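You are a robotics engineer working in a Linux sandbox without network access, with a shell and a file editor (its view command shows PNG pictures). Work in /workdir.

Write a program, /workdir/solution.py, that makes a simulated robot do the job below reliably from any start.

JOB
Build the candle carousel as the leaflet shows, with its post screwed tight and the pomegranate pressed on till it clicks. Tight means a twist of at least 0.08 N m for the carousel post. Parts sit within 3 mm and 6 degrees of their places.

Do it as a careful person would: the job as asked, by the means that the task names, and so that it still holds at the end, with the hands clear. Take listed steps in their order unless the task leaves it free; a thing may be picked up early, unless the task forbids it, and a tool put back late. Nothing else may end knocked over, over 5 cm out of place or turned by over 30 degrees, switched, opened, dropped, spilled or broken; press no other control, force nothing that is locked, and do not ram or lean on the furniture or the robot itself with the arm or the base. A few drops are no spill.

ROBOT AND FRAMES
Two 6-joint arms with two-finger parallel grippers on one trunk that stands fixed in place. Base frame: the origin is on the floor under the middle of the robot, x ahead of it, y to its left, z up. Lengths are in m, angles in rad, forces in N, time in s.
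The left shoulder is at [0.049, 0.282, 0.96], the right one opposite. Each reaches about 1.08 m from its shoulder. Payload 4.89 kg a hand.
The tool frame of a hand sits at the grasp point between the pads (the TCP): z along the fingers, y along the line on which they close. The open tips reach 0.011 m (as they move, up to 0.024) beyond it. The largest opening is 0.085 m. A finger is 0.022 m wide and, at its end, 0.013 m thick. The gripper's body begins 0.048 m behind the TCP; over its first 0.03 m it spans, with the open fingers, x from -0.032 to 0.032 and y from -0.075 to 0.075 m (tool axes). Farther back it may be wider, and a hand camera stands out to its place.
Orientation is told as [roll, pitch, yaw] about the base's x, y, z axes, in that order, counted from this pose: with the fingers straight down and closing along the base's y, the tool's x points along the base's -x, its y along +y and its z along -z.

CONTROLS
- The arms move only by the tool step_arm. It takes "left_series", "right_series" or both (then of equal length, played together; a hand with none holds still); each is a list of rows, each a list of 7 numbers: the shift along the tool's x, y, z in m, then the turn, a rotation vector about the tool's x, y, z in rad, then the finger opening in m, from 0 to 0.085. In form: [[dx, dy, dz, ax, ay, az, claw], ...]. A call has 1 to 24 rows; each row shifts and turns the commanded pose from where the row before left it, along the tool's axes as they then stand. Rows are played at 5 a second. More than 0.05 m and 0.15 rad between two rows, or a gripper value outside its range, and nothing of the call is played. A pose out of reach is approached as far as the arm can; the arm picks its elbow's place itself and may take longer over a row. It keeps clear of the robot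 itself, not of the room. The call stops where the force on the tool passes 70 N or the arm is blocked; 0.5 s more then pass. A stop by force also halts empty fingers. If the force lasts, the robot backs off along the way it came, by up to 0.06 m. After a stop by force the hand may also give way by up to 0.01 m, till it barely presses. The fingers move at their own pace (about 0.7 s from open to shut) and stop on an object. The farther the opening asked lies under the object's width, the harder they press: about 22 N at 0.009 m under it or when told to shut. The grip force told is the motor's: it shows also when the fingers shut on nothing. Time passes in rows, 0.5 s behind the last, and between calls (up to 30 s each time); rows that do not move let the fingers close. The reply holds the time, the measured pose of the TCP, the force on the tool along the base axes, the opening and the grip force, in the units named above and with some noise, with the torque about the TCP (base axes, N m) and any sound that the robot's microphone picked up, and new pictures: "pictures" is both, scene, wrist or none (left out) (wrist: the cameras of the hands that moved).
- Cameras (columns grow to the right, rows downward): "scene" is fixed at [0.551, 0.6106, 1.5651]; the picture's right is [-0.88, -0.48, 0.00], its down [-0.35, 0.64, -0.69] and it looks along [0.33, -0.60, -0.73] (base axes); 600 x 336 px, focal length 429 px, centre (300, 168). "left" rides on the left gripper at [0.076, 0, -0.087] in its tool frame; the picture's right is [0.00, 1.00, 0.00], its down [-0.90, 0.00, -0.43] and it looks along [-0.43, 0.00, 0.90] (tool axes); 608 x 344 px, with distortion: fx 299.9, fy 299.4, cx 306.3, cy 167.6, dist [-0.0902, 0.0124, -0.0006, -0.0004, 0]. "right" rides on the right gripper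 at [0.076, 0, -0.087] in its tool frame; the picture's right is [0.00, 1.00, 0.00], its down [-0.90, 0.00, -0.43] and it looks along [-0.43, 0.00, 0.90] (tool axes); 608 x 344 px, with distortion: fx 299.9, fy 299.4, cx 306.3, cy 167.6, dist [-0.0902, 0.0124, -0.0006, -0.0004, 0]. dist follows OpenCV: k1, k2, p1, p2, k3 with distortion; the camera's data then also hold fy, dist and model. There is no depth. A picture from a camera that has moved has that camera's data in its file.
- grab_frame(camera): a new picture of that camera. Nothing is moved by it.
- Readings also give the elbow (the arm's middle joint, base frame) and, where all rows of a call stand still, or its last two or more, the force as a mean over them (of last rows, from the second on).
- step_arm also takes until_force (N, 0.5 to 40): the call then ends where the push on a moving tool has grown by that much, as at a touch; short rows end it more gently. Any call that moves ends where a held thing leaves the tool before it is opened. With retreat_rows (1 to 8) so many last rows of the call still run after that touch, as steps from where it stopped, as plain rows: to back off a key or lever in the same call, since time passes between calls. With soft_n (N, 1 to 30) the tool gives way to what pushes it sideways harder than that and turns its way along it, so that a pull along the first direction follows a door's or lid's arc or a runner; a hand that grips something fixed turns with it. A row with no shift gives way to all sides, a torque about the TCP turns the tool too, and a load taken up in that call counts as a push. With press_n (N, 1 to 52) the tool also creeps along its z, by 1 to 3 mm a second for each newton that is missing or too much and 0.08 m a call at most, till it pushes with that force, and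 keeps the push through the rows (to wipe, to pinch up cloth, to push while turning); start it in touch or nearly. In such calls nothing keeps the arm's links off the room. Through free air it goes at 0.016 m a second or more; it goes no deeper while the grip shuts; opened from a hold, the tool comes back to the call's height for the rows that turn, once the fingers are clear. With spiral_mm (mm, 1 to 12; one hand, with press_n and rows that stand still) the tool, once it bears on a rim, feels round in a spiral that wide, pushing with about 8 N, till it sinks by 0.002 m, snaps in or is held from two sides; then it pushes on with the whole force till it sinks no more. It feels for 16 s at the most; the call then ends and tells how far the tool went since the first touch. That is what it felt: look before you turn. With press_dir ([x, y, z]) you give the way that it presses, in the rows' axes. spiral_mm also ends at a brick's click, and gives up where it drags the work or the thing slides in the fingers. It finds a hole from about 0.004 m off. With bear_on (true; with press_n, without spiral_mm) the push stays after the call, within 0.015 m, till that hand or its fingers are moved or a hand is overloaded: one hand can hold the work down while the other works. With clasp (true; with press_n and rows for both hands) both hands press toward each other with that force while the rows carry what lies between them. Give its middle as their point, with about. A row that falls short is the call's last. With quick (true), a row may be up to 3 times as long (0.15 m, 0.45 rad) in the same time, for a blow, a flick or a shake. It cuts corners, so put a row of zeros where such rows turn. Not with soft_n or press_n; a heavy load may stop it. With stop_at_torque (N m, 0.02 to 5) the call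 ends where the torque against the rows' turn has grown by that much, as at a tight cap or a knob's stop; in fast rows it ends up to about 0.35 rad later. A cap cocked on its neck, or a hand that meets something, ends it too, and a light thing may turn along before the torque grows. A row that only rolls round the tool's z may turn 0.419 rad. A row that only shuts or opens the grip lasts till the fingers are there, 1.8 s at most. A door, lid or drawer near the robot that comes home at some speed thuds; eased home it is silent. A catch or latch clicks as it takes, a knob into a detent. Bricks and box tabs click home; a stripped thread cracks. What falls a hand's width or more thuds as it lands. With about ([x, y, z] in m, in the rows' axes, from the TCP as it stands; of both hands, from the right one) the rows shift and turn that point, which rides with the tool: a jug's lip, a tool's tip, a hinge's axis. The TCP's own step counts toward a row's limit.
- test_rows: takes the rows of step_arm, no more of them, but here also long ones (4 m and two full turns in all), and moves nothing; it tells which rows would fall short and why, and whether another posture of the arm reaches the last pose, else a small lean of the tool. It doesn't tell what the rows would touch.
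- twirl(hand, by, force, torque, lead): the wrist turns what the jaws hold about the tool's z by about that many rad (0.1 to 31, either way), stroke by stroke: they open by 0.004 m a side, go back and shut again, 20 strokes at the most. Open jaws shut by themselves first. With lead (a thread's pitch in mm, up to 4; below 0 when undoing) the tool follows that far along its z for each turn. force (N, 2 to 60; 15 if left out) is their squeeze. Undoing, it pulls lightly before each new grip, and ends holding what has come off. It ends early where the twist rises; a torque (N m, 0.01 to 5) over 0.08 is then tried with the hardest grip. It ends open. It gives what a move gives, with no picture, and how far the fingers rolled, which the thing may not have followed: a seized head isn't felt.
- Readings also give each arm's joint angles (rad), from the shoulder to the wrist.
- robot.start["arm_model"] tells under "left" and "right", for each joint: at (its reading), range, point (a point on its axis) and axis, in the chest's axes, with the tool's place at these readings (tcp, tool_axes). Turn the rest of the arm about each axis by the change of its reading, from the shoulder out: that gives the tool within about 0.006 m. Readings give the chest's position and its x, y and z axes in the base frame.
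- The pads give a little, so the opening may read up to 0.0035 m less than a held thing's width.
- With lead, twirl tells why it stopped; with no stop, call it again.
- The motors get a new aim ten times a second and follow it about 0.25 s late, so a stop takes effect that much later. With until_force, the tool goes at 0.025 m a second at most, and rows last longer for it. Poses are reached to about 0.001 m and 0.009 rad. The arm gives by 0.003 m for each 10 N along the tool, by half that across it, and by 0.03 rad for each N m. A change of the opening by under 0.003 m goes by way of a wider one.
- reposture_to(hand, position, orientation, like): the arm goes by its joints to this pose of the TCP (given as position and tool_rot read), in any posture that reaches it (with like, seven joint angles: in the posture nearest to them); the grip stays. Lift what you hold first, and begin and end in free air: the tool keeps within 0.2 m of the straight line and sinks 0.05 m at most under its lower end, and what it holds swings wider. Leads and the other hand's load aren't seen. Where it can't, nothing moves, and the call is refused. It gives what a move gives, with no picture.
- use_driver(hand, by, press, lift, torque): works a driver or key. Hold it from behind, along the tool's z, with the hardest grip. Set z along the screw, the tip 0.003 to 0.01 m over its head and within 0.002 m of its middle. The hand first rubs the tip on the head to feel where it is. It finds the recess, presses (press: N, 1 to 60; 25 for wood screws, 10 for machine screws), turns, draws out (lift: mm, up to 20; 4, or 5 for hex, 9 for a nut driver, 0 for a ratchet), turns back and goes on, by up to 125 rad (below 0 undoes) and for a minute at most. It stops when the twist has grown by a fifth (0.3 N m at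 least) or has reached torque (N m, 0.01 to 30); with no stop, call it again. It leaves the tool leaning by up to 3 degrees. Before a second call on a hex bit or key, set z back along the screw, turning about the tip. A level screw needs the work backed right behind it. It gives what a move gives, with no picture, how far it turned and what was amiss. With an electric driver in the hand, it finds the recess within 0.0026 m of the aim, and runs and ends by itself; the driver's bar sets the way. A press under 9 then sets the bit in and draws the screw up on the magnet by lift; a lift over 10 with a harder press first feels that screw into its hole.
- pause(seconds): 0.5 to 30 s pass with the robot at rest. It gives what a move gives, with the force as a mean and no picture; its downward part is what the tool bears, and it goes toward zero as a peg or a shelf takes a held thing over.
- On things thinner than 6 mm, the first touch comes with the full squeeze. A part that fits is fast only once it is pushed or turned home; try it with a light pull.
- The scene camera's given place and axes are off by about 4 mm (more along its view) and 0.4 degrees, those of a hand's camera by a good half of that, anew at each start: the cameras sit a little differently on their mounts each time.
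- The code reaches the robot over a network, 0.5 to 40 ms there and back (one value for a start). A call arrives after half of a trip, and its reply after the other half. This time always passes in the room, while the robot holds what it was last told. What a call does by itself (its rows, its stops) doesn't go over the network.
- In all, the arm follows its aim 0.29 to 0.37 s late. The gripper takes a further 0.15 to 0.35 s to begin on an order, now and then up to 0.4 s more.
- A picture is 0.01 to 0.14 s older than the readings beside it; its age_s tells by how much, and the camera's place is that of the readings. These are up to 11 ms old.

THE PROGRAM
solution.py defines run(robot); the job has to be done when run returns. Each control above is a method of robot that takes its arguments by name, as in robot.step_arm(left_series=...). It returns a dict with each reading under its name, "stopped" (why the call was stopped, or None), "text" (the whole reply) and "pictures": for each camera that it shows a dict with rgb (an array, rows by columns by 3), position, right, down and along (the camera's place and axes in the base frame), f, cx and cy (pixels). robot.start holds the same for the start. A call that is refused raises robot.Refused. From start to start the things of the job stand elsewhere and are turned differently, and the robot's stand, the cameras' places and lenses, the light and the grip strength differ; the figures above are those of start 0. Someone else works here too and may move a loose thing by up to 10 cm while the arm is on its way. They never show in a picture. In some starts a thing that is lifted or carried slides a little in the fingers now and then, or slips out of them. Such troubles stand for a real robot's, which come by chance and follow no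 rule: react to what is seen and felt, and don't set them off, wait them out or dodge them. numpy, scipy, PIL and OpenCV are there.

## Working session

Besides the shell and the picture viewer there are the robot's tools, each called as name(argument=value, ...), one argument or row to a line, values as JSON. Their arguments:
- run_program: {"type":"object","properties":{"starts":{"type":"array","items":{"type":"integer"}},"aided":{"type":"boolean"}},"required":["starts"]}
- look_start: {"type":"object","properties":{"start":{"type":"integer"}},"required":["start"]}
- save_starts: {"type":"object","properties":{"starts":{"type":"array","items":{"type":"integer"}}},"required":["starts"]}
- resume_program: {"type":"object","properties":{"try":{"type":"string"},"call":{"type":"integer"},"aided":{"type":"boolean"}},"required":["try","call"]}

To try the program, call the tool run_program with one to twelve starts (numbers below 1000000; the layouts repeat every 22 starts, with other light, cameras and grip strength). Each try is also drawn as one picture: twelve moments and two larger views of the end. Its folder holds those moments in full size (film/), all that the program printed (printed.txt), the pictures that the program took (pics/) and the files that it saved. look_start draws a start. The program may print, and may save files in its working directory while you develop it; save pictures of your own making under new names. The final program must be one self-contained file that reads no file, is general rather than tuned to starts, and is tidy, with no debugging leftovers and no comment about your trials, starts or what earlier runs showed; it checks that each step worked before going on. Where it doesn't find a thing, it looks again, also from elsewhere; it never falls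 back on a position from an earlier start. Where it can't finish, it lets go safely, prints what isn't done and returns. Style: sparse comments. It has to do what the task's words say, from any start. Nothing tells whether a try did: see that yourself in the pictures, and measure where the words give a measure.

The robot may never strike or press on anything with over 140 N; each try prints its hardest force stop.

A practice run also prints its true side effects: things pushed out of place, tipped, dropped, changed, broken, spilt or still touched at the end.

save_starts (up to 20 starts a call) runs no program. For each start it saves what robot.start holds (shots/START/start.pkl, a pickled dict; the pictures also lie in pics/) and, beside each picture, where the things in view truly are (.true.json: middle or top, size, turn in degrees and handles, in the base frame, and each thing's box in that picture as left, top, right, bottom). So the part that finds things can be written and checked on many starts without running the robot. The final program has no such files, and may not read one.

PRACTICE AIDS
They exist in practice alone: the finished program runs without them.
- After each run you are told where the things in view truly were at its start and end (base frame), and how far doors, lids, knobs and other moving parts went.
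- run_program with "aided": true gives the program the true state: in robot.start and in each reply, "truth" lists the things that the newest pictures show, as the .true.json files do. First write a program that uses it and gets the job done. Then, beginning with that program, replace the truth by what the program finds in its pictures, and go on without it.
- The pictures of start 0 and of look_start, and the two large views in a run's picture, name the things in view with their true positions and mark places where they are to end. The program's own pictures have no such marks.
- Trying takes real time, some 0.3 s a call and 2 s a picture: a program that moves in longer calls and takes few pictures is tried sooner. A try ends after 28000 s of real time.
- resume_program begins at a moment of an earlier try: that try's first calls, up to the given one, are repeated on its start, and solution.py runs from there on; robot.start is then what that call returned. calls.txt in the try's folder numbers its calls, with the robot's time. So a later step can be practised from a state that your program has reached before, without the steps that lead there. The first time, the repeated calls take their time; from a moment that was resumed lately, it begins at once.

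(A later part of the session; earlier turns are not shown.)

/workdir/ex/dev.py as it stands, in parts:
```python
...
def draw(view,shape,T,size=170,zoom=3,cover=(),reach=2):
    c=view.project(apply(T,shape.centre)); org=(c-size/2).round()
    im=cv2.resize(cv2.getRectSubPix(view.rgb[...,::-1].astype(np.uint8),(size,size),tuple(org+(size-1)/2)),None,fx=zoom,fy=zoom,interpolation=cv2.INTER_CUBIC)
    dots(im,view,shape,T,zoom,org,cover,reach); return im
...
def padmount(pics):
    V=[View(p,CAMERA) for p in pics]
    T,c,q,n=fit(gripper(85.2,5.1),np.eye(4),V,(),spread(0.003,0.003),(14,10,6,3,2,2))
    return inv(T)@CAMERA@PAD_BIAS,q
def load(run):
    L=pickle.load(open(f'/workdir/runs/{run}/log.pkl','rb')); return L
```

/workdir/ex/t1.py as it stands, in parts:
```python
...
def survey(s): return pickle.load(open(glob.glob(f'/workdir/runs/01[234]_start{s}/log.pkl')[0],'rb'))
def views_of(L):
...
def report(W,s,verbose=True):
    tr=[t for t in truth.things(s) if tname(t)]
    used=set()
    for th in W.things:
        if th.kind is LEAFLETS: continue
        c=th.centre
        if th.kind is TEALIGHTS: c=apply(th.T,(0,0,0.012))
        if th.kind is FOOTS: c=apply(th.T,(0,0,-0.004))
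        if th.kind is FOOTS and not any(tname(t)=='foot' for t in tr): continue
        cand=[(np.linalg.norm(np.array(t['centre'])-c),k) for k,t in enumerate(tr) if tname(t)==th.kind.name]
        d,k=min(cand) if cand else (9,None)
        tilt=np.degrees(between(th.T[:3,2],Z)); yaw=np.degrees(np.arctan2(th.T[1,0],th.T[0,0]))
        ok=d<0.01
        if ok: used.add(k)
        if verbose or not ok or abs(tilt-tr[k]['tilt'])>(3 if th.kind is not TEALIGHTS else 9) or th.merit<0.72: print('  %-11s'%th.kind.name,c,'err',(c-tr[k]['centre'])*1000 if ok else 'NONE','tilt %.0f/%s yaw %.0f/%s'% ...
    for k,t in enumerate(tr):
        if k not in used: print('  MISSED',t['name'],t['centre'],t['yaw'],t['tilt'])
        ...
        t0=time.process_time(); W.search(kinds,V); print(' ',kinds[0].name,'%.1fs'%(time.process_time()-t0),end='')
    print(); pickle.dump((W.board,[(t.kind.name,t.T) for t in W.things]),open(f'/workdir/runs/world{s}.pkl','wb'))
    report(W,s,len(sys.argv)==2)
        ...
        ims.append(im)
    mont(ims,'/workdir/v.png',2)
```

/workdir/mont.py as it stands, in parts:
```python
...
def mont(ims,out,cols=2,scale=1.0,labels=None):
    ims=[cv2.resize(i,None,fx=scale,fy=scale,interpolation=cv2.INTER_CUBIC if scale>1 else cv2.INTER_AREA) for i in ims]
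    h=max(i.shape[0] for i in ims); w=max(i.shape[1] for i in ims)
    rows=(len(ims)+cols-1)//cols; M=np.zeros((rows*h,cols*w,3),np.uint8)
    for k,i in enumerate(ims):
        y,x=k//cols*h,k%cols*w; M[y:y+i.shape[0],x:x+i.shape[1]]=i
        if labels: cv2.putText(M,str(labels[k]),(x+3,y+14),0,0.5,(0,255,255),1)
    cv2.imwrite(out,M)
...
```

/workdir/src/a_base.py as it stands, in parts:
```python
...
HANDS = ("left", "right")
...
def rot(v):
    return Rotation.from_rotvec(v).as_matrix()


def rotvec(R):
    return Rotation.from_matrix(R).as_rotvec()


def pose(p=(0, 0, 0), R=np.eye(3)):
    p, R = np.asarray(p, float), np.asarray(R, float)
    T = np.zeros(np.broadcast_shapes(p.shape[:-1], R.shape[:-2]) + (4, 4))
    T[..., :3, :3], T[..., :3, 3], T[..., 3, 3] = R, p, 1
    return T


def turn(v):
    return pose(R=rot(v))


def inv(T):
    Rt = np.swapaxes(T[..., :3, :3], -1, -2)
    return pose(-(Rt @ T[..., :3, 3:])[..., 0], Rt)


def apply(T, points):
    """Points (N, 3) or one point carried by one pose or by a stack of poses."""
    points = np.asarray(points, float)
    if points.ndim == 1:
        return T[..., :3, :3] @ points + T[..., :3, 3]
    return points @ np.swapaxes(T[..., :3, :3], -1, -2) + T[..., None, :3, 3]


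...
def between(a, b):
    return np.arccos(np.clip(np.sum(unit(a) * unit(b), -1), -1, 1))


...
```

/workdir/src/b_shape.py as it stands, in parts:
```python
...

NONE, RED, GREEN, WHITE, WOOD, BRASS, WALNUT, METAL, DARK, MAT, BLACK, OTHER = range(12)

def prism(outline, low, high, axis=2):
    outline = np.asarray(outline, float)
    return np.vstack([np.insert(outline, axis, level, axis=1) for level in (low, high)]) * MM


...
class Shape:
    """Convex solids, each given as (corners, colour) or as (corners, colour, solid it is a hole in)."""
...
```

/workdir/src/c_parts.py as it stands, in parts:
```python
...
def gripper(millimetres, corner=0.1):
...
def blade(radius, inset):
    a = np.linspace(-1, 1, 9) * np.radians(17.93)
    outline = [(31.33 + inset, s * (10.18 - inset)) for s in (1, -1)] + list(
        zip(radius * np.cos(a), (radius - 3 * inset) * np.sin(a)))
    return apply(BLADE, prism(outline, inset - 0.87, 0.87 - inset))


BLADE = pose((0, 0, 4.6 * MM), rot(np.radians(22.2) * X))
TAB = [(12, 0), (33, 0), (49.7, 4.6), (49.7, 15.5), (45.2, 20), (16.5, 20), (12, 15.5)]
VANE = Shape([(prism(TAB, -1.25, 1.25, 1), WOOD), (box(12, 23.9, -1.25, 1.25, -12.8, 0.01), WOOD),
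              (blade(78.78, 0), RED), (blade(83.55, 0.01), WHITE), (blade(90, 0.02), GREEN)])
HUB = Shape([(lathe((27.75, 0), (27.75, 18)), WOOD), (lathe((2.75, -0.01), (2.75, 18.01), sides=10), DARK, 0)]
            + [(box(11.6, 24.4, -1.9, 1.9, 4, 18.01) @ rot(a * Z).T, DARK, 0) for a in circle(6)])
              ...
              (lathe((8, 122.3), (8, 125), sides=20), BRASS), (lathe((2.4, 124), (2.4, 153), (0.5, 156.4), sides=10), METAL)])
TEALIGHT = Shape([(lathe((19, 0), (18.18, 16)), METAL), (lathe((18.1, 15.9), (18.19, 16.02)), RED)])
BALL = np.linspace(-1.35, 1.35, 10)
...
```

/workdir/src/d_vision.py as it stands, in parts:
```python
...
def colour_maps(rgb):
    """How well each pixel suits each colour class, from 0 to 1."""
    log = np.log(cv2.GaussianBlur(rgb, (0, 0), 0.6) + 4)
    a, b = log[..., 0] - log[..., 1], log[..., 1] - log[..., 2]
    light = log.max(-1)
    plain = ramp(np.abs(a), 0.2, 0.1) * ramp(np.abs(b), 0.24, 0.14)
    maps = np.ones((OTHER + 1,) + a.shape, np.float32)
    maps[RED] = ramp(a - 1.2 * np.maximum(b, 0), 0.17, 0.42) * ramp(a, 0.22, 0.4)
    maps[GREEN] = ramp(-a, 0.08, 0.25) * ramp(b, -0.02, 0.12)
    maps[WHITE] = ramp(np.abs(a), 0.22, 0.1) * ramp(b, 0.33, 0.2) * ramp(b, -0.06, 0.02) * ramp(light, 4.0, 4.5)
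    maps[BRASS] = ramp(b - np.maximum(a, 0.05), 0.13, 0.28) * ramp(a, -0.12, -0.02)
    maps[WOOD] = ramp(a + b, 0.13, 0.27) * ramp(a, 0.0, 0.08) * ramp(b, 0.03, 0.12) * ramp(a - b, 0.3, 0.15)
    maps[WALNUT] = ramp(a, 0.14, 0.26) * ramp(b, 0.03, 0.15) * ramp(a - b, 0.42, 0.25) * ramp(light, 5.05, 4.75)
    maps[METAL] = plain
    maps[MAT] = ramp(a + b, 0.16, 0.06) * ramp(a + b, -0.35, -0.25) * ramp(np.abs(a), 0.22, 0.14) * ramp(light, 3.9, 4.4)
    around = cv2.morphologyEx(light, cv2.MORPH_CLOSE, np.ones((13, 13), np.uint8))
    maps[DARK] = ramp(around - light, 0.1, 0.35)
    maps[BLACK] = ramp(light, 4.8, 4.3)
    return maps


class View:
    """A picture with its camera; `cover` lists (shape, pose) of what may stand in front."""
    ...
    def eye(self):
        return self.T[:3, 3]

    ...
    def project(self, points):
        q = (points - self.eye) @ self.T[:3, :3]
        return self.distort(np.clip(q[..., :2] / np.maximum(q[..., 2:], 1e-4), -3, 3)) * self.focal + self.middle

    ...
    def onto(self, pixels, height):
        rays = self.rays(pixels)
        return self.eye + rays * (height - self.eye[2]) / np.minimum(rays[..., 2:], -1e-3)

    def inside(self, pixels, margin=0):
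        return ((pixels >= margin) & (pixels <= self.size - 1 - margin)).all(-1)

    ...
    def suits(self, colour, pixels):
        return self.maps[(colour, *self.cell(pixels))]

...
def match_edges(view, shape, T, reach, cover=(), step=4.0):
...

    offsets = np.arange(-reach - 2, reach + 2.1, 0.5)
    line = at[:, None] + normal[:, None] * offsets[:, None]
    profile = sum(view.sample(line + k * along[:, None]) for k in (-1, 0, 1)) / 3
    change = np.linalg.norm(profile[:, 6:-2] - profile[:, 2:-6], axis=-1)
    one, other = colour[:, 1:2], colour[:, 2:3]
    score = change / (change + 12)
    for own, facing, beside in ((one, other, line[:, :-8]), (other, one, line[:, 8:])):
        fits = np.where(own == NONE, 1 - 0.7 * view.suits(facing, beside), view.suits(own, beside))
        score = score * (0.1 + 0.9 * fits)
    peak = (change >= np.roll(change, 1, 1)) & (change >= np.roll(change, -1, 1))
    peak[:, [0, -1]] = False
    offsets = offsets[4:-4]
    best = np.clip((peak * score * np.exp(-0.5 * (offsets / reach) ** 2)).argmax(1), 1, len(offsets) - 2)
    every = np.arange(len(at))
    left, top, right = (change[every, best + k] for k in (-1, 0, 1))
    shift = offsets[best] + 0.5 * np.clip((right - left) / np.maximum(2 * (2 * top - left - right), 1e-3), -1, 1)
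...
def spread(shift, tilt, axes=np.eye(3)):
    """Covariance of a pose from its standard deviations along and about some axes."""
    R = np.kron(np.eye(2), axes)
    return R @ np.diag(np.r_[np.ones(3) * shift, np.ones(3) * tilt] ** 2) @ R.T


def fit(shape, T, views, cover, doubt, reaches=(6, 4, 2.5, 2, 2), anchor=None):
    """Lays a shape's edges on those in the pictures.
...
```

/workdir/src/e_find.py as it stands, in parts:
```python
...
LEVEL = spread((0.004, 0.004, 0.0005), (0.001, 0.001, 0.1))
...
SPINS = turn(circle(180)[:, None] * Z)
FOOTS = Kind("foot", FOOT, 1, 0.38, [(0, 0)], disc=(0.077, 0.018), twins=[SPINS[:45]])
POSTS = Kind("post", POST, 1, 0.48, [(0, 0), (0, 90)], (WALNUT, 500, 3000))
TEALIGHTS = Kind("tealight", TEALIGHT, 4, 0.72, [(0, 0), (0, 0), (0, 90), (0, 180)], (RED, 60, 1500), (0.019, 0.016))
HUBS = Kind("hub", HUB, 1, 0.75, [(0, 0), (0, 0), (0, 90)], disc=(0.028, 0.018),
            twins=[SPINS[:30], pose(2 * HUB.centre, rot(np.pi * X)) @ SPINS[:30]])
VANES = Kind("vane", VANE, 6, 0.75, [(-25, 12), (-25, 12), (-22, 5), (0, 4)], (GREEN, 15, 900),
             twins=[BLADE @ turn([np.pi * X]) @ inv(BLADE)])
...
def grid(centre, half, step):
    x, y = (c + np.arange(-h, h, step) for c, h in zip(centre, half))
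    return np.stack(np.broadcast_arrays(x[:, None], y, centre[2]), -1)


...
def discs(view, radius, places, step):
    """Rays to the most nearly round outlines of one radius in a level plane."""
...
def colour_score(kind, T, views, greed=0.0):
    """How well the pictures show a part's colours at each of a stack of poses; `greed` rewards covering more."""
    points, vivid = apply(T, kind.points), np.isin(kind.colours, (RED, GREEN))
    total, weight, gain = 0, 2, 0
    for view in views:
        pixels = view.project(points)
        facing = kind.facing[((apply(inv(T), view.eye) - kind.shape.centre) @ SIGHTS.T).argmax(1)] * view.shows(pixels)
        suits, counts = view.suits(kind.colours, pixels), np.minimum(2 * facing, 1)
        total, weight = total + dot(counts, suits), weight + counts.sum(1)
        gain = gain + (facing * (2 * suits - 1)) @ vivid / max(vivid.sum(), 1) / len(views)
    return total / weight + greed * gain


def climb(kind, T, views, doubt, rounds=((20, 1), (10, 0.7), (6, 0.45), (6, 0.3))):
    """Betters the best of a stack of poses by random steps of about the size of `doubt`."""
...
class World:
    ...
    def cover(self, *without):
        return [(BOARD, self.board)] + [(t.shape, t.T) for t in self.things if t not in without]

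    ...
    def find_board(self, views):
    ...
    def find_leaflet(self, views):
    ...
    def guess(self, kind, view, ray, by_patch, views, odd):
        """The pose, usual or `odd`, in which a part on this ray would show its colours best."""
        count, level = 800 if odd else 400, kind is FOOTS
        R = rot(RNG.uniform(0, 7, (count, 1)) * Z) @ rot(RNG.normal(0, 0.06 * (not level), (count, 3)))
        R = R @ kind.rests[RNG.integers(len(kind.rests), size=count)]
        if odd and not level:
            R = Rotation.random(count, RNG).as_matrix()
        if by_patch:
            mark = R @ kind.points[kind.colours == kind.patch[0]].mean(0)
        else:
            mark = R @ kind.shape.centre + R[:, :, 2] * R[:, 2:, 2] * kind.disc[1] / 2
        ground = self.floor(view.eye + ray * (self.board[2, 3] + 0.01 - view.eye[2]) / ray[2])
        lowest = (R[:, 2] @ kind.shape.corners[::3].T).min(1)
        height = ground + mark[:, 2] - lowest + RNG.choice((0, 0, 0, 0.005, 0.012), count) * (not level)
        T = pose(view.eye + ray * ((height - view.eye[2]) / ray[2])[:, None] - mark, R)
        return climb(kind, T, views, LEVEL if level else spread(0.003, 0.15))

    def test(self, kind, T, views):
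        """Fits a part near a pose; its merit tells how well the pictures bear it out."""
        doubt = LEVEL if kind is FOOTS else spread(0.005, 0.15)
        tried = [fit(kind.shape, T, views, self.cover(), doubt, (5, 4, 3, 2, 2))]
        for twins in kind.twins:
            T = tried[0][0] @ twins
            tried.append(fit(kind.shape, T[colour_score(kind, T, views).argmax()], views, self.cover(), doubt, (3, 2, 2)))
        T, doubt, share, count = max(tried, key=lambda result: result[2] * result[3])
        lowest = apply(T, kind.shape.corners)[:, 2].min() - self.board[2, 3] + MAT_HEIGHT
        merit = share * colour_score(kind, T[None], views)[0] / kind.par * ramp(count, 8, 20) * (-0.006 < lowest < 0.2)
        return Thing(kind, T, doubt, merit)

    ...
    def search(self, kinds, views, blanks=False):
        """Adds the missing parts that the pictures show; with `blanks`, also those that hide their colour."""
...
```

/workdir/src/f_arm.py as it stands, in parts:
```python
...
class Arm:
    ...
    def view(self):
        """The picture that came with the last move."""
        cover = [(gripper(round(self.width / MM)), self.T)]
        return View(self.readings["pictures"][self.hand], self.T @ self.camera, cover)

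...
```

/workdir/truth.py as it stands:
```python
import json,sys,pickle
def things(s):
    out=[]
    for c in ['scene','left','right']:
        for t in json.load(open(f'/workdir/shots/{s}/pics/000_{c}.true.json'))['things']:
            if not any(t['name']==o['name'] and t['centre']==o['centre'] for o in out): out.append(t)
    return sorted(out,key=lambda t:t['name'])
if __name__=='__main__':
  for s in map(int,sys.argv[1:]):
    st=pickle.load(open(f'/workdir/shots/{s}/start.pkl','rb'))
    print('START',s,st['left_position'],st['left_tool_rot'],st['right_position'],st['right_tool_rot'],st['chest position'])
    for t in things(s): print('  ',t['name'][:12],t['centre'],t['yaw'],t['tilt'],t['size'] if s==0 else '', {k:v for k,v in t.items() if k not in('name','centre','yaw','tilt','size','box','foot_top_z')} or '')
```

```bash
cd /workdir/ex; cat > t3.py <<'EOF'
from t1 import *
ims=[]
for s,kind,p,R in ((7,TEALIGHTS,(1.007,-0.232,0.730),0),(13,TEALIGHTS,(0.982,-0.278,0.730),0),(20,HUBS,(0.987,0.277,0.730),74),(21,HUBS,(0.695,0.315,0.730),-131),(9,HUBS,(0.913,0.36,0.739),-174)):
    V=views_of(survey(s)); W=World(); W.find_board(V); W.find_leaflet(V)
    p=np.array(p); vs=sorted([v for v in V if v.inside(v.project(p),-10)],key=lambda v:np.linalg.norm(v.eye-p))[:4]
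    T=pose(p,rot(np.radians(R)*Z)); t=W.test(kind,T,vs); f=fit(kind.shape,T,vs,W.cover(),spread(0.002,0.01),(2,2))
    print(s,[V.index(v) for v in vs],'merit',t.merit,'col',colour_score(kind,T[None],vs),'share',f[2:], t.centre)
    if kind is HUBS:
        for v in vs:
            places=grid(v.onto(v.size*(0.5,0.4),0.754),(0.3,0.42),0.002)
            print('   ',[(round(sc,2),(np.linalg.norm(np.cross(r,p+(0,0,0.018)-v.eye))*1000).round()) for sc,r in discs(v,0.028,places,0.002)][:8].__repr__().replace('np.float64',''))
    for k in range(4):
        ims.append(draw(vs[k],kind.shape,f[0],75,4) if k<len(vs) else np.zeros((300,300,3),np.uint8))
mont(ims,'/workdir/v.png',4)
EOF
python3 t3.py
```

```text
7 [3, 4, 2, 8] merit 0.45822931579503623 col [0.763] share (np.float64(0.42893832769692947), np.float64(83.21403557320431)) [ 1.007 -0.232  0.738]
13 [3, 4, 2, 5] merit 0.4754209288856509 col [0.751] share (np.float64(0.4390949261833934), np.float64(63.668764296592045)) [ 0.983 -0.278  0.738]
20 [7, 8, 6, 9] merit 0.9906497408543581 col [0.867] share (np.float64(0.838378078542184), np.float64(170.19074994406336)) [0.988 0.277 0.74 ]
    [(np.float32(0.75), (1.0)), (np.float32(0.44), (104.0)), (np.float32(0.4), (255.0)), (np.float32(0.36), (218.0)), (np.float32(0.31), (255.0)), (np.float32(0.28), (99.0)), (np.float32(0.28), (232.0)), (np.float32(0.27), (227.0))]
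    [(np.float32(0.7), (1.0)), (np.float32(0.49), (95.0)), (np.float32(0.44), (305.0)), (np.float32(0.42), (329.0)), (np.float32(0.4), (341.0)), (np.float32(0.38), (352.0)), (np.float32(0.38), (203.0)), (np.float32(0.37), (394.0))]
    [(np.float32(0.75), (1.0)), (np.float32(0.7), (331.0)), (np.float32(0.61), (365.0)), (np.float32(0.61), (375.0)), (np.float32(0.47), (97.0)), (np.float32(0.46), (402.0)), (np.float32(0.45), (279.0)), (np.float32(0.38), (14.0))]
    [(np.float32(0.57), (204.0)), (np.float32(0.55), (396.0)), (np.float32(0.55), (441.0)), (np.float32(0.5), (394.0)), (np.float32(0.49), (273.0)), (np.float32(0.48), (334.0)), (np.float32(0.41), (481.0)), (np.float32(0.41), (295.0))]
21 [8, 7, 9, 0] merit 1.1186067364810877 col [0.954] share (np.float64(0.8659063247462075), np.float64(204.353892640105)) [0.695 0.315 0.739]
    [(np.float32(0.76), (190.0)), (np.float32(0.74), (319.0)), (np.float32(0.66), (0.0)), (np.float32(0.59), (350.0)), (np.float32(0.58), (335.0)), (np.float32(0.43), (331.0)), (np.float32(0.4), (316.0)), (np.float32(0.4), (355.0))]
    [(np.float32(0.72), (1.0)), (np.float32(0.43), (250.0)), (np.float32(0.41), (291.0)), (np.float32(0.29), (98.0)), (np.float32(0.27), (282.0)), (np.float32(0.26), (273.0)), (np.float32(0.26), (137.0)), (np.float32(0.25), (213.0))]
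    [(np.float32(0.59), (358.0)), (np.float32(0.58), (402.0)), (np.float32(0.55), (395.0)), (np.float32(0.52), (428.0)), (np.float32(0.47), (399.0)), (np.float32(0.46), (376.0)), (np.float32(0.42), (464.0)), (np.float32(0.39), (402.0))]
    [(np.float32(0.75), (0.0)), (np.float32(0.59), (365.0)), (np.float32(0.52), (381.0)), (np.float32(0.5), (376.0)), (np.float32(0.46), (325.0)), (np.float32(0.41), (302.0)), (np.float32(0.39), (211.0)), (np.float32(0.39), (275.0))]
9 [7, 8, 6, 0] merit 1.1466507869734524 col [0.855] share (np.float64(0.9563071247218615), np.float64(257.24661655018076)) [0.913 0.36  0.749]
    [(np.float32(0.72), (1.0)), (np.float32(0.4), (242.0)), (np.float32(0.37), (69.0)), (np.float32(0.33), (140.0)), (np.float32(0.31), (84.0)), (np.float32(0.3), (246.0)), (np.float32(0.27), (242.0)), (np.float32(0.27), (233.0))]
    [(np.float32(0.68), (1.0)), (np.float32(0.51), (386.0)), (np.float32(0.49), (317.0)), (np.float32(0.47), (100.0)), (np.float32(0.41), (16.0)), (np.float32(0.41), (367.0)), (np.float32(0.39), (324.0)), (np.float32(0.37), (251.0))]
    [(np.float32(0.72), (1.0)), (np.float32(0.7), (303.0)), (np.float32(0.62), (334.0)), (np.float32(0.61), (335.0)), (np.float32(0.59), (362.0)), (np.float32(0.46), (276.0)), (np.float32(0.45), (65.0)), (np.float32(0.42), (126.0))]
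    [(np.float32(0.74), (304.0)), (np.float32(0.7), (1.0)), (np.float32(0.64), (337.0)), (np.float32(0.62), (340.0)), (np.float32(0.5), (63.0)), (np.float32(0.45), (136.0)), (np.float32(0.42), (368.0)), (np.float32(0.34), (15.0))]
```

View /workdir/v.png

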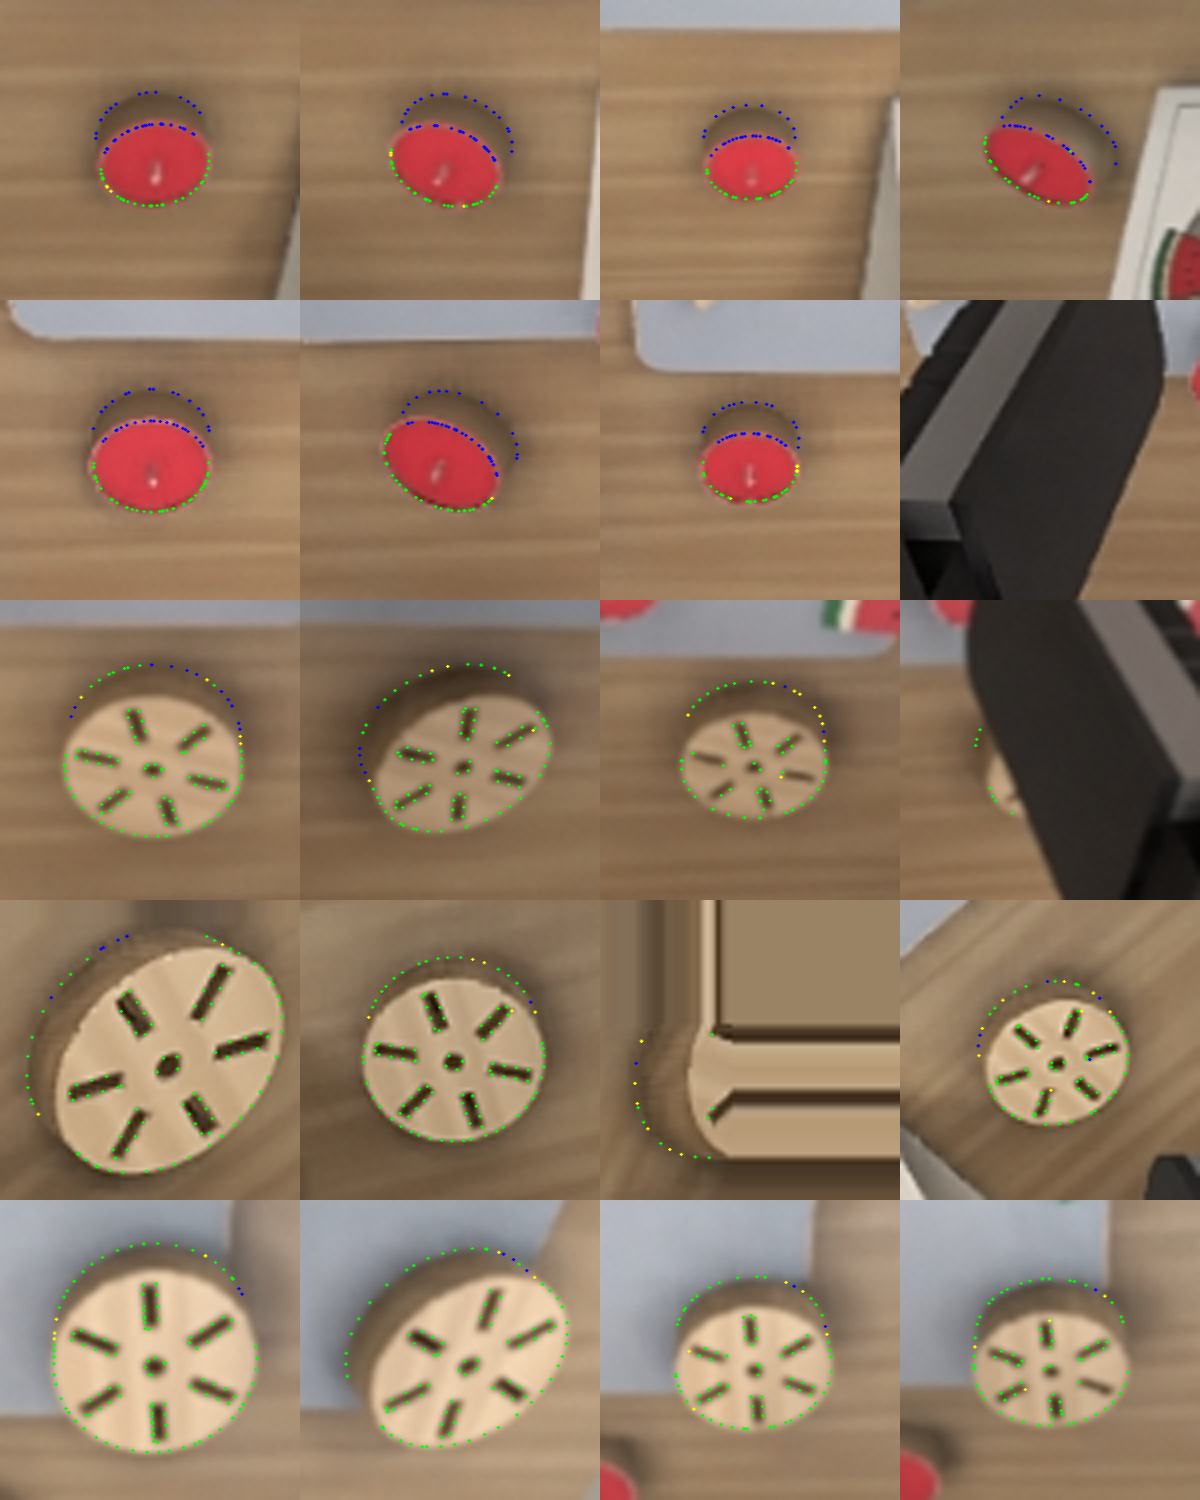

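```bash
cd /workdir/ex; cat > t7.py <<'EOF'
from t4 import *
M=load('009_start27'); N=load('010_start27'); A=load('007_start27')
cams={h:padmount([e['pic'] for e in A+M if e['cam']==h and e['read'][h+'_gripper_width']>0.085 and e['tag']!='screw'][:4])[0] for h in HANDS}
for e in (M[12],M[18],N[0],N[8],N[10]):
    v=View(e['pic'],cams['right'],[(gripper(2),np.eye(4))])
    T0=inv(pose((0.027,0,0.0355),rot(np.pi*X)))
    T,c,sh,n=fit(VANE,T0,[v],(),spread((0.003,0.0005,0.003),(0.01,0.1,0.01)))
    print(inv(T)[:3,3]*1000,np.degrees(rotvec(inv(T)[:3,:3]@rot(np.pi*X))),'tenon',apply(T,(0.018,0,-0.0128))*1000,sh,n)
    vb=View(e['pic'],inv(T@BLADE)@cams['right'])
    m=((vb.maps[DARK]>0.7)&(v.rgb[...,0]<100)).astype(np.uint8); k,lab,st,mid=cv2.connectedComponentsWithStats(m)
    for i in range(1,k):
        P=vb.onto(np.argwhere(lab==i)[:,::-1],0.0009)*1000
        if 35<P[:,0].mean()<75 and abs(P[:,1]).max()<18 and st[i,4]>15 and e is N[0]: print('   ',P.mean(0)[:2],P.min(0)[:2],P.max(0)[:2])
print('ref',apply(inv(pose((0.02817,0.00007,0.03508),rot(np.radians([0.24,0.31,0.19]))@rot(np.pi*X))),(0.018,0,-0.0128))*1000)
EOF
python3 t7.py
```

```text
[28.37  -0.017 35.032] [ 0.909  0.368 -0.105] tenon [-10.062   0.762  47.891] 0.9462970112583713 274.42613326492767
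[28.379 -0.387 35.33 ] [ 1.613  0.351 -0.069] tenon [-10.083   0.981  48.184] 0.9528536019768808 269.6575693594573
[28.307 -0.271 35.622] [ 1.419  0.166 -0.069] tenon [-10.166   0.941  48.443] 0.9622582329946706 275.2058546364758
    [65.898 -0.198] [63.487 -1.37 ] [67.956  0.932]
    [ 62.277 -10.805] [ 59.873 -11.907] [64.094 -9.906]
    [62.251 10.511] [59.907  9.505] [64.416 11.743]
    [47.487 -5.169] [44.898 -6.757] [49.548 -3.774]
[28.331 -0.249 35.655] [ 1.353  0.207 -0.065] tenon [-10.156   0.908  48.484] 0.9563953410660809 271.616276862767
[28.299 -0.26  35.673] [ 1.258  0.142 -0.074] tenon [-10.179   0.818  48.492] 0.9669874421076552 272.69045867435875
ref [-9.911  0.237 47.934]
```

```bash
cd /workdir; python3 - <<'EOF'
p='src/c_parts.py'; s=open(p).read()
s=s.replace("(blade(90, 0.02), GREEN)])","(blade(90, 0.02), GREEN)]\n             + [(apply(BLADE @ turn(a * Z), prism(PIP + (r, 0), 0.8, 0.9)), DARK) for r, a in PIPS])")
s=s.replace("VANE = Shape(","PIP = np.array([(-2.8, 0), (0.2, 1.2), (1.6, 1), (2.3, 0), (1.6, -1), (0.2, -1.2)])\nPIPS = [(65.9, 0), (63.2, 0.169), (63.2, -0.169), (47.8, 0.109), (47.8, -0.109)]\nVANE = Shape(")
s=s.replace("(18.18, 16)), METAL)","(18.18, 16)), MIRROR)")
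open(p,'w').write(s)
p='src/b_shape.py'; s=open(p).read()
s=s.replace("METAL, DARK, MAT, BLACK, OTHER = range(12)","METAL, MIRROR, DARK, MAT, BLACK, OTHER = range(13)")
open(p,'w').write(s)
p='src/d_vision.py'; s=open(p).read()
s=s.replace("    maps[METAL] = plain\n","    maps[METAL] = plain\n    maps[MIRROR] = 1 - np.maximum(maps[RED], maps[GREEN])\n")
s=s.replace("1 - 0.7 * view.suits(facing, beside)","1 - 0.7 * view.suits(facing, beside) * (facing != MIRROR)")
open(p,'w').write(s)
p='src/e_find.py'; s=open(p).read()
s=s.replace("np.isin(kind.colours, (RED, GREEN))","np.isin(kind.colours, (RED, GREEN, DARK))")
s=s.replace("key=lambda result: result[2] * result[3])","key=lambda r: r[2] * r[3] * colour_score(kind, r[0][None], views, 1))")
s=s.replace("[(0, 0), (0, 0), (0, 90)], disc","[(0, 0)], disc")
s=s.replace("""        return climb(kind, T, views, LEVEL if level else spread(0.003, 0.15))""","""        return climb(kind, T, views, LEVEL if level else spread(0.003, 0.15) * (1 if by_patch else 0.2))""")
open(p,'w').write(s)
EOF
cd ex; python3 t7.py | grep tenon; time (python3 t1.py 7 9 10 11 13 > /tmp/a.txt &  python3 t1.py 14 19 20 21 15 > /tmp/b.txt; wait; cat /tmp/a.txt /tmp/b.txt | grep -v -E "board" | cut -c1-130 | sed 's/views.*//'); python3 t1.py 0
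```

```text
[28.332 -0.004 35.006] [ 0.898  0.294 -0.116] tenon [-10.086   0.766  47.852] 0.9185142404122582 302.19118509563293
[28.383 -0.399 35.342] [ 1.63   0.362 -0.068] tenon [-10.078   0.984  48.199] 0.9340106371113196 306.35548897251283
[28.318 -0.309 35.658] [ 1.484  0.189 -0.077] tenon [-10.158   0.96   48.483] 0.9529622231207742 311.61864696049315
[28.333 -0.283 35.677] [ 1.408  0.21  -0.068] tenon [-10.155   0.92   48.507] 0.9432784574197374 308.4520555762541
[28.305 -0.283 35.696] [ 1.291  0.156 -0.069] tenon [-10.173   0.823  48.518] 0.9458414822324464 310.2360061722424
start 7 
  foot 1.4s  vane 5.5s  tealight 3.2s  hub 1.9s  post 0.0s
  MISSED melon vane [0.611, 0.255, 0.747] 97.0 109
start 9 
  foot 1.4s  vane 7.7s  tealight 3.0s  hub 1.8s  post 0.0s
  vane        [0.921 0.2   0.75 ] err [0.244 0.29  2.33 ] tilt 154/27 yaw 85/86.0 merit 0.95
  vane        [0.801 0.371 0.749] err [0.093 1.449 3.158] tilt 139/40 yaw 26/27.0 merit 0.91
  MISSED melon vane [0.848, -0.32, 0.749] -175.0 90
start 10 
  foot 1.3s  vane 4.6s  tealight 3.0s  hub 1.8s  post 0.0s
  vane        [0.908 0.296 0.75 ] err [-0.656 -0.434  1.707] tilt 154/27 yaw 164/164.0 merit 0.96
start 11 
  foot 1.5s  vane 4.6s  tealight 3.0s  hub 1.9s  post 0.0s
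start 13 
  foot 1.6s  vane 5.1s  tealight 3.3s  hub 1.9s  post 0.0s
start 14 
  foot 1.5s  vane 4.6s  tealight 3.3s  hub 1.9s  post 0.0s
start 19 
  foot 1.5s  vane 4.6s  tealight 3.0s  hub 1.3s  post 0.0s
  tealight    [0.674 0.276 0.75 ] err [ 0.416  0.578 -0.826] tilt 9/0 yaw 83/33.0 merit 1.16
start 20 
  foot 1.5s  vane 4.5s  tealight 3.3s  hub 1.7s  post 0.0s
start 21 
  foot 1.4s  vane 5.3s  tealight 3.1s  hub 1.7s  post 0.0s
start 15 
  foot 1.4s  vane 5.0s  tealight 3.0s  hub 1.7s  post 0.0s
start 0 views 2.4
 board [ 0.835 -0.02   0.738] 6.2
  foot 1.4s  vane 4.6s  tealight 3.3s  hub 1.9s  post 0.0s
  post        [ 0.945 -0.02   0.818] err [ 0.253 -0.026  0.675] tilt 0/0 yaw 5/0.0 merit 1.11
  vane        [ 0.967 -0.292  0.743] err [ 0.189 -0.382 -0.124] tilt 23/23 yaw 171/172.0 merit 1.12
  vane        [ 0.965 -0.212  0.744] err [0.387 0.395 0.721] tilt 23/23 yaw 168/169.0 merit 1.07
  vane        [0.708 0.122 0.748] err [ 0.391 -0.261  0.144] tilt 28/27 yaw -77/-76.0 merit 0.99
  vane        [ 0.743 -0.346  0.748] err [ 0.466 -0.104  0.41 ] tilt 27/27 yaw 21/21.0 merit 1.03
  vane        [0.748 0.232 0.748] err [0.11  0.569 0.317] tilt 28/27 yaw -46/-46.0 merit 0.90
  vane        [1.035 0.289 0.738] err [-0.009  0.722 -0.552] tilt 25/27 yaw 113/114.0 merit 0.88
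  tealight    [0.881 0.261 0.75 ] err [-0.294  0.334 -0.59 ] tilt 3/0 yaw 162/13.0 merit 1.10
  tealight    [ 0.883 -0.153  0.752] err [0.197 0.127 0.944] tilt 2/0 yaw 164/9.0 merit 1.14
  tealight    [0.936 0.156 0.751] err [-0.075  0.09  -0.255] tilt 3/0 yaw 121/103.0 merit 1.09
  pomegranate [0.801 0.099 0.765] err [ 0.24   0.037 -0.471] tilt 0/0 yaw -137/-85.0 merit 1.15
  tealight    [ 0.843 -0.327  0.751] err [ 0.112 -0.068  0.128] tilt 6/0 yaw -4/16.0 merit 1.09
  hub         [0.908 0.068 0.748] err [-0.049  0.036 -0.078] tilt 1/0 yaw 141/21.0 merit 1.12
real	1m47.366s
user	3m13.057s
sys	0m1.862s
```

```bash
cd /workdir; python3 - <<'EOF'
p='src/e_find.py'; s=open(p).read()
s=s.replace("""    points, vivid = apply(T, kind.points), np.isin(kind.colours, (RED, GREEN, DARK))
""","""    points, vivid, dark = apply(T, kind.points), np.isin(kind.colours, (RED, GREEN)), kind.colours == DARK
    worth = 2 * (vivid / max(vivid.sum(), 1) + dark / max(dark.sum(), 1)) / len(views)
""")
s=s.replace("gain = gain + (facing * (2 * suits - 1)) @ vivid / max(vivid.sum(), 1) / len(views)","gain = gain + (facing * (suits - 0.5 + 0.3 * dark)) @ worth")
s=s.replace("[(-25, 12), (-25, 12), (-22, 5), (0, 4)]","[(-23, 14), (-23, 14), (-22, 5), (0, 4)]")
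s=s.replace("HUB, 1, 0.75","HUB, 1, 0.75").replace("TEALIGHT, 4, 0.72","TEALIGHT, 4, 0.76").replace("VANE, 6, 0.75","VANE, 6, 0.72")
open(p,'w').write(s)
EOF
cd ex; time (python3 t1.py 0 1 2 3 4 5 6 7 8 9 10 > /tmp/a.txt &  python3 t1.py 11 12 13 14 15 16 17 18 19 20 21 > /tmp/b.txt; wait; cat /tmp/a.txt /tmp/b.txt | grep -v -E "board|post [0-9.]*s" | cut -c1-130 | sed 's/views.*//' | tr '\n' ' ' | sed 's/   */\n  /g')
```

```text
start 0
  start 1
  vane
  [0.922 0.214 0.745] err [ 0.988
  0.454 -0.247] tilt 28/29 yaw -2/-2.0 merit 0.63
  tealight
  [ 0.668 -0.226
  0.75 ] err [ 0.034 -0.186 -1.058] tilt 10/0 yaw -173/129.0 merit 0.99 start 2
  MISSED melon vane [0.954, 0.353, 0.744] -41.0 32 start 3
  start 4
  vane
  [0.811 0.147 0.761] err [1.049 0.585 2.45 ] tilt 176/4 yaw 89/90.0 merit 0.89
  pomegranate [0.917 0.135 0.752] err NONE tilt 43/ yaw -55/ merit 0.66
  MISSED melon vane [0.917, 0.136, 0.747] 23.0 22
  MISSED pomegranate finial [0.873, -0.118, 0.765] -103.0 0 start 5
  start 6
  start 7
  pomegranate [ 0.854 -0.309
  0.766] err [ 2.749 -2.431
  1.063] tilt 29/0 yaw -123/-114.0 merit 1.26
  MISSED melon vane [0.611, 0.255, 0.747] 97.0 109 start 8
  start 9
  start 10
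  tealight
  [0.725 0.335 0.751] err [-0.08
  -0.561 -0.337] tilt 9/0 yaw 122/46.0 merit 0.85
  MISSED melon vane [0.68, 0.246, 0.759] 90.0 4 start 11
  tealight
  [0.799 0.35
  0.749] err [ 1.13
  0.049 -1.83 ] tilt 12/0 yaw 56/86.0 merit 1.08 start 12
  MISSED melon vane [0.875, -0.433, 0.743] 16.0 8 start 13
  start 14
  MISSED melon vane [0.745, 0.246, 0.759] 90.0 4 start 15
  pomegranate [ 0.832 -0.346
  0.768] err [ 3.929 -2.501
  2.787] tilt 38/0 yaw -107/139.0 merit 1.06 start 16
  start 17
  pomegranate [ 0.844 -0.316
  0.767] err [ 2.104 -2.814
  1.524] tilt 27/0 yaw -116/-74.0 merit 1.26 start 18
  start 19
  start 20
  start 21
  
real	4m22.858s
user	7m40.937s
sys	0m2.336s
```

```bash
cd /workdir/ex; cat > t6.py <<'EOF'
from t1 import *
old=World.test
def test(self,kind,T,views):
    t=old(self,kind,T,views)
    if np.linalg.norm(t.centre-P)<0.06:
        print('   test',kind.name,t.centre,'tilt %.0f->%.0f'%tuple(np.degrees(between(A[:3,2],Z)) for A in(T,t.T)),'yaw %.0f->%.0f'%tuple(np.degrees(np.arctan2(A[1,0],A[0,0])) for A in (T,t.T)),'col %.2f->%.2f'%tuple(colour_score(kind,A[None],views)[0] for A in(T,t.T)),'greedy %.2f->%.2f'%tuple(colour_score(kind,A[None],views,1)[0] for A in(T,t.T)),'merit %.2f'%t.merit,[V.index(v) for v in views])
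        if len(ims)<16 and (not seen):
            seen.append(1); ims.extend(draw(views[k],kind.shape,t.T,100,3) if k<len(views) else np.zeros((300,300,3),np.uint8) for k in range(4))
    return t
World.test=test; ims=[]
for s,P in ((2,(0.954,0.353,0.744)),(10,(0.68,0.246,0.759)),(4,(0.917,0.136,0.747)),(12,(0.875,-0.433,0.743))):
    V=views_of(survey(s)); W=World(); W.board=pickle.load(open(f'/workdir/runs/world{s}.pkl','rb'))[0]; W.find_leaflet(V); print(s,P); seen=[]
    W.search([VANES],V)
mont(ims,'/workdir/v.png',4)
EOF
python3 t6.py
```

```text
2 (0.954, 0.353, 0.744)
   test vane [0.951 0.35  0.742] tilt 5->156 yaw -56->-41 col 0.48->0.43 greedy 0.71->0.36 merit 0.16 [8, 7, 6, 9]
   test vane [0.954 0.346 0.766] tilt 70->65 yaw -71->-71 col 0.82->0.59 greedy 0.81->0.54 merit 0.19 [8, 7, 6, 9]
   test vane [0.956 0.354 0.745] tilt 20->147 yaw -45->-41 col 0.48->0.60 greedy 0.72->0.65 merit 0.49 [4, 7, 8, 6]
   test vane [0.951 0.351 0.738] tilt 25->25 yaw -47->-42 col 0.50->0.43 greedy 0.81->0.44 merit 0.18 [5, 7, 8, 6]
10 (0.68, 0.246, 0.759)
   test vane [0.681 0.247 0.76 ] tilt 2->3 yaw 90->90 col 0.77->0.77 greedy 1.56->1.55 merit 0.97 [6, 9, 0, 5]
4 (0.917, 0.136, 0.747)
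   test vane [0.918 0.136 0.748] tilt 18->22 yaw 27->23 col 0.59->0.64 greedy 1.06->1.16 merit 0.75 [4, 8, 7, 9]
   test vane [0.952 0.146 0.778] tilt 76->74 yaw -91->-84 col 0.88->0.69 greedy 0.87->0.63 merit 0.02 [4, 8, 7, 9]
12 (0.875, -0.433, 0.743)
   test vane [ 0.875 -0.433  0.743] tilt 8->9 yaw 17->15 col 0.74->0.74 greedy 1.27->1.29 merit 0.89 [3, 4, 2, 5]
```

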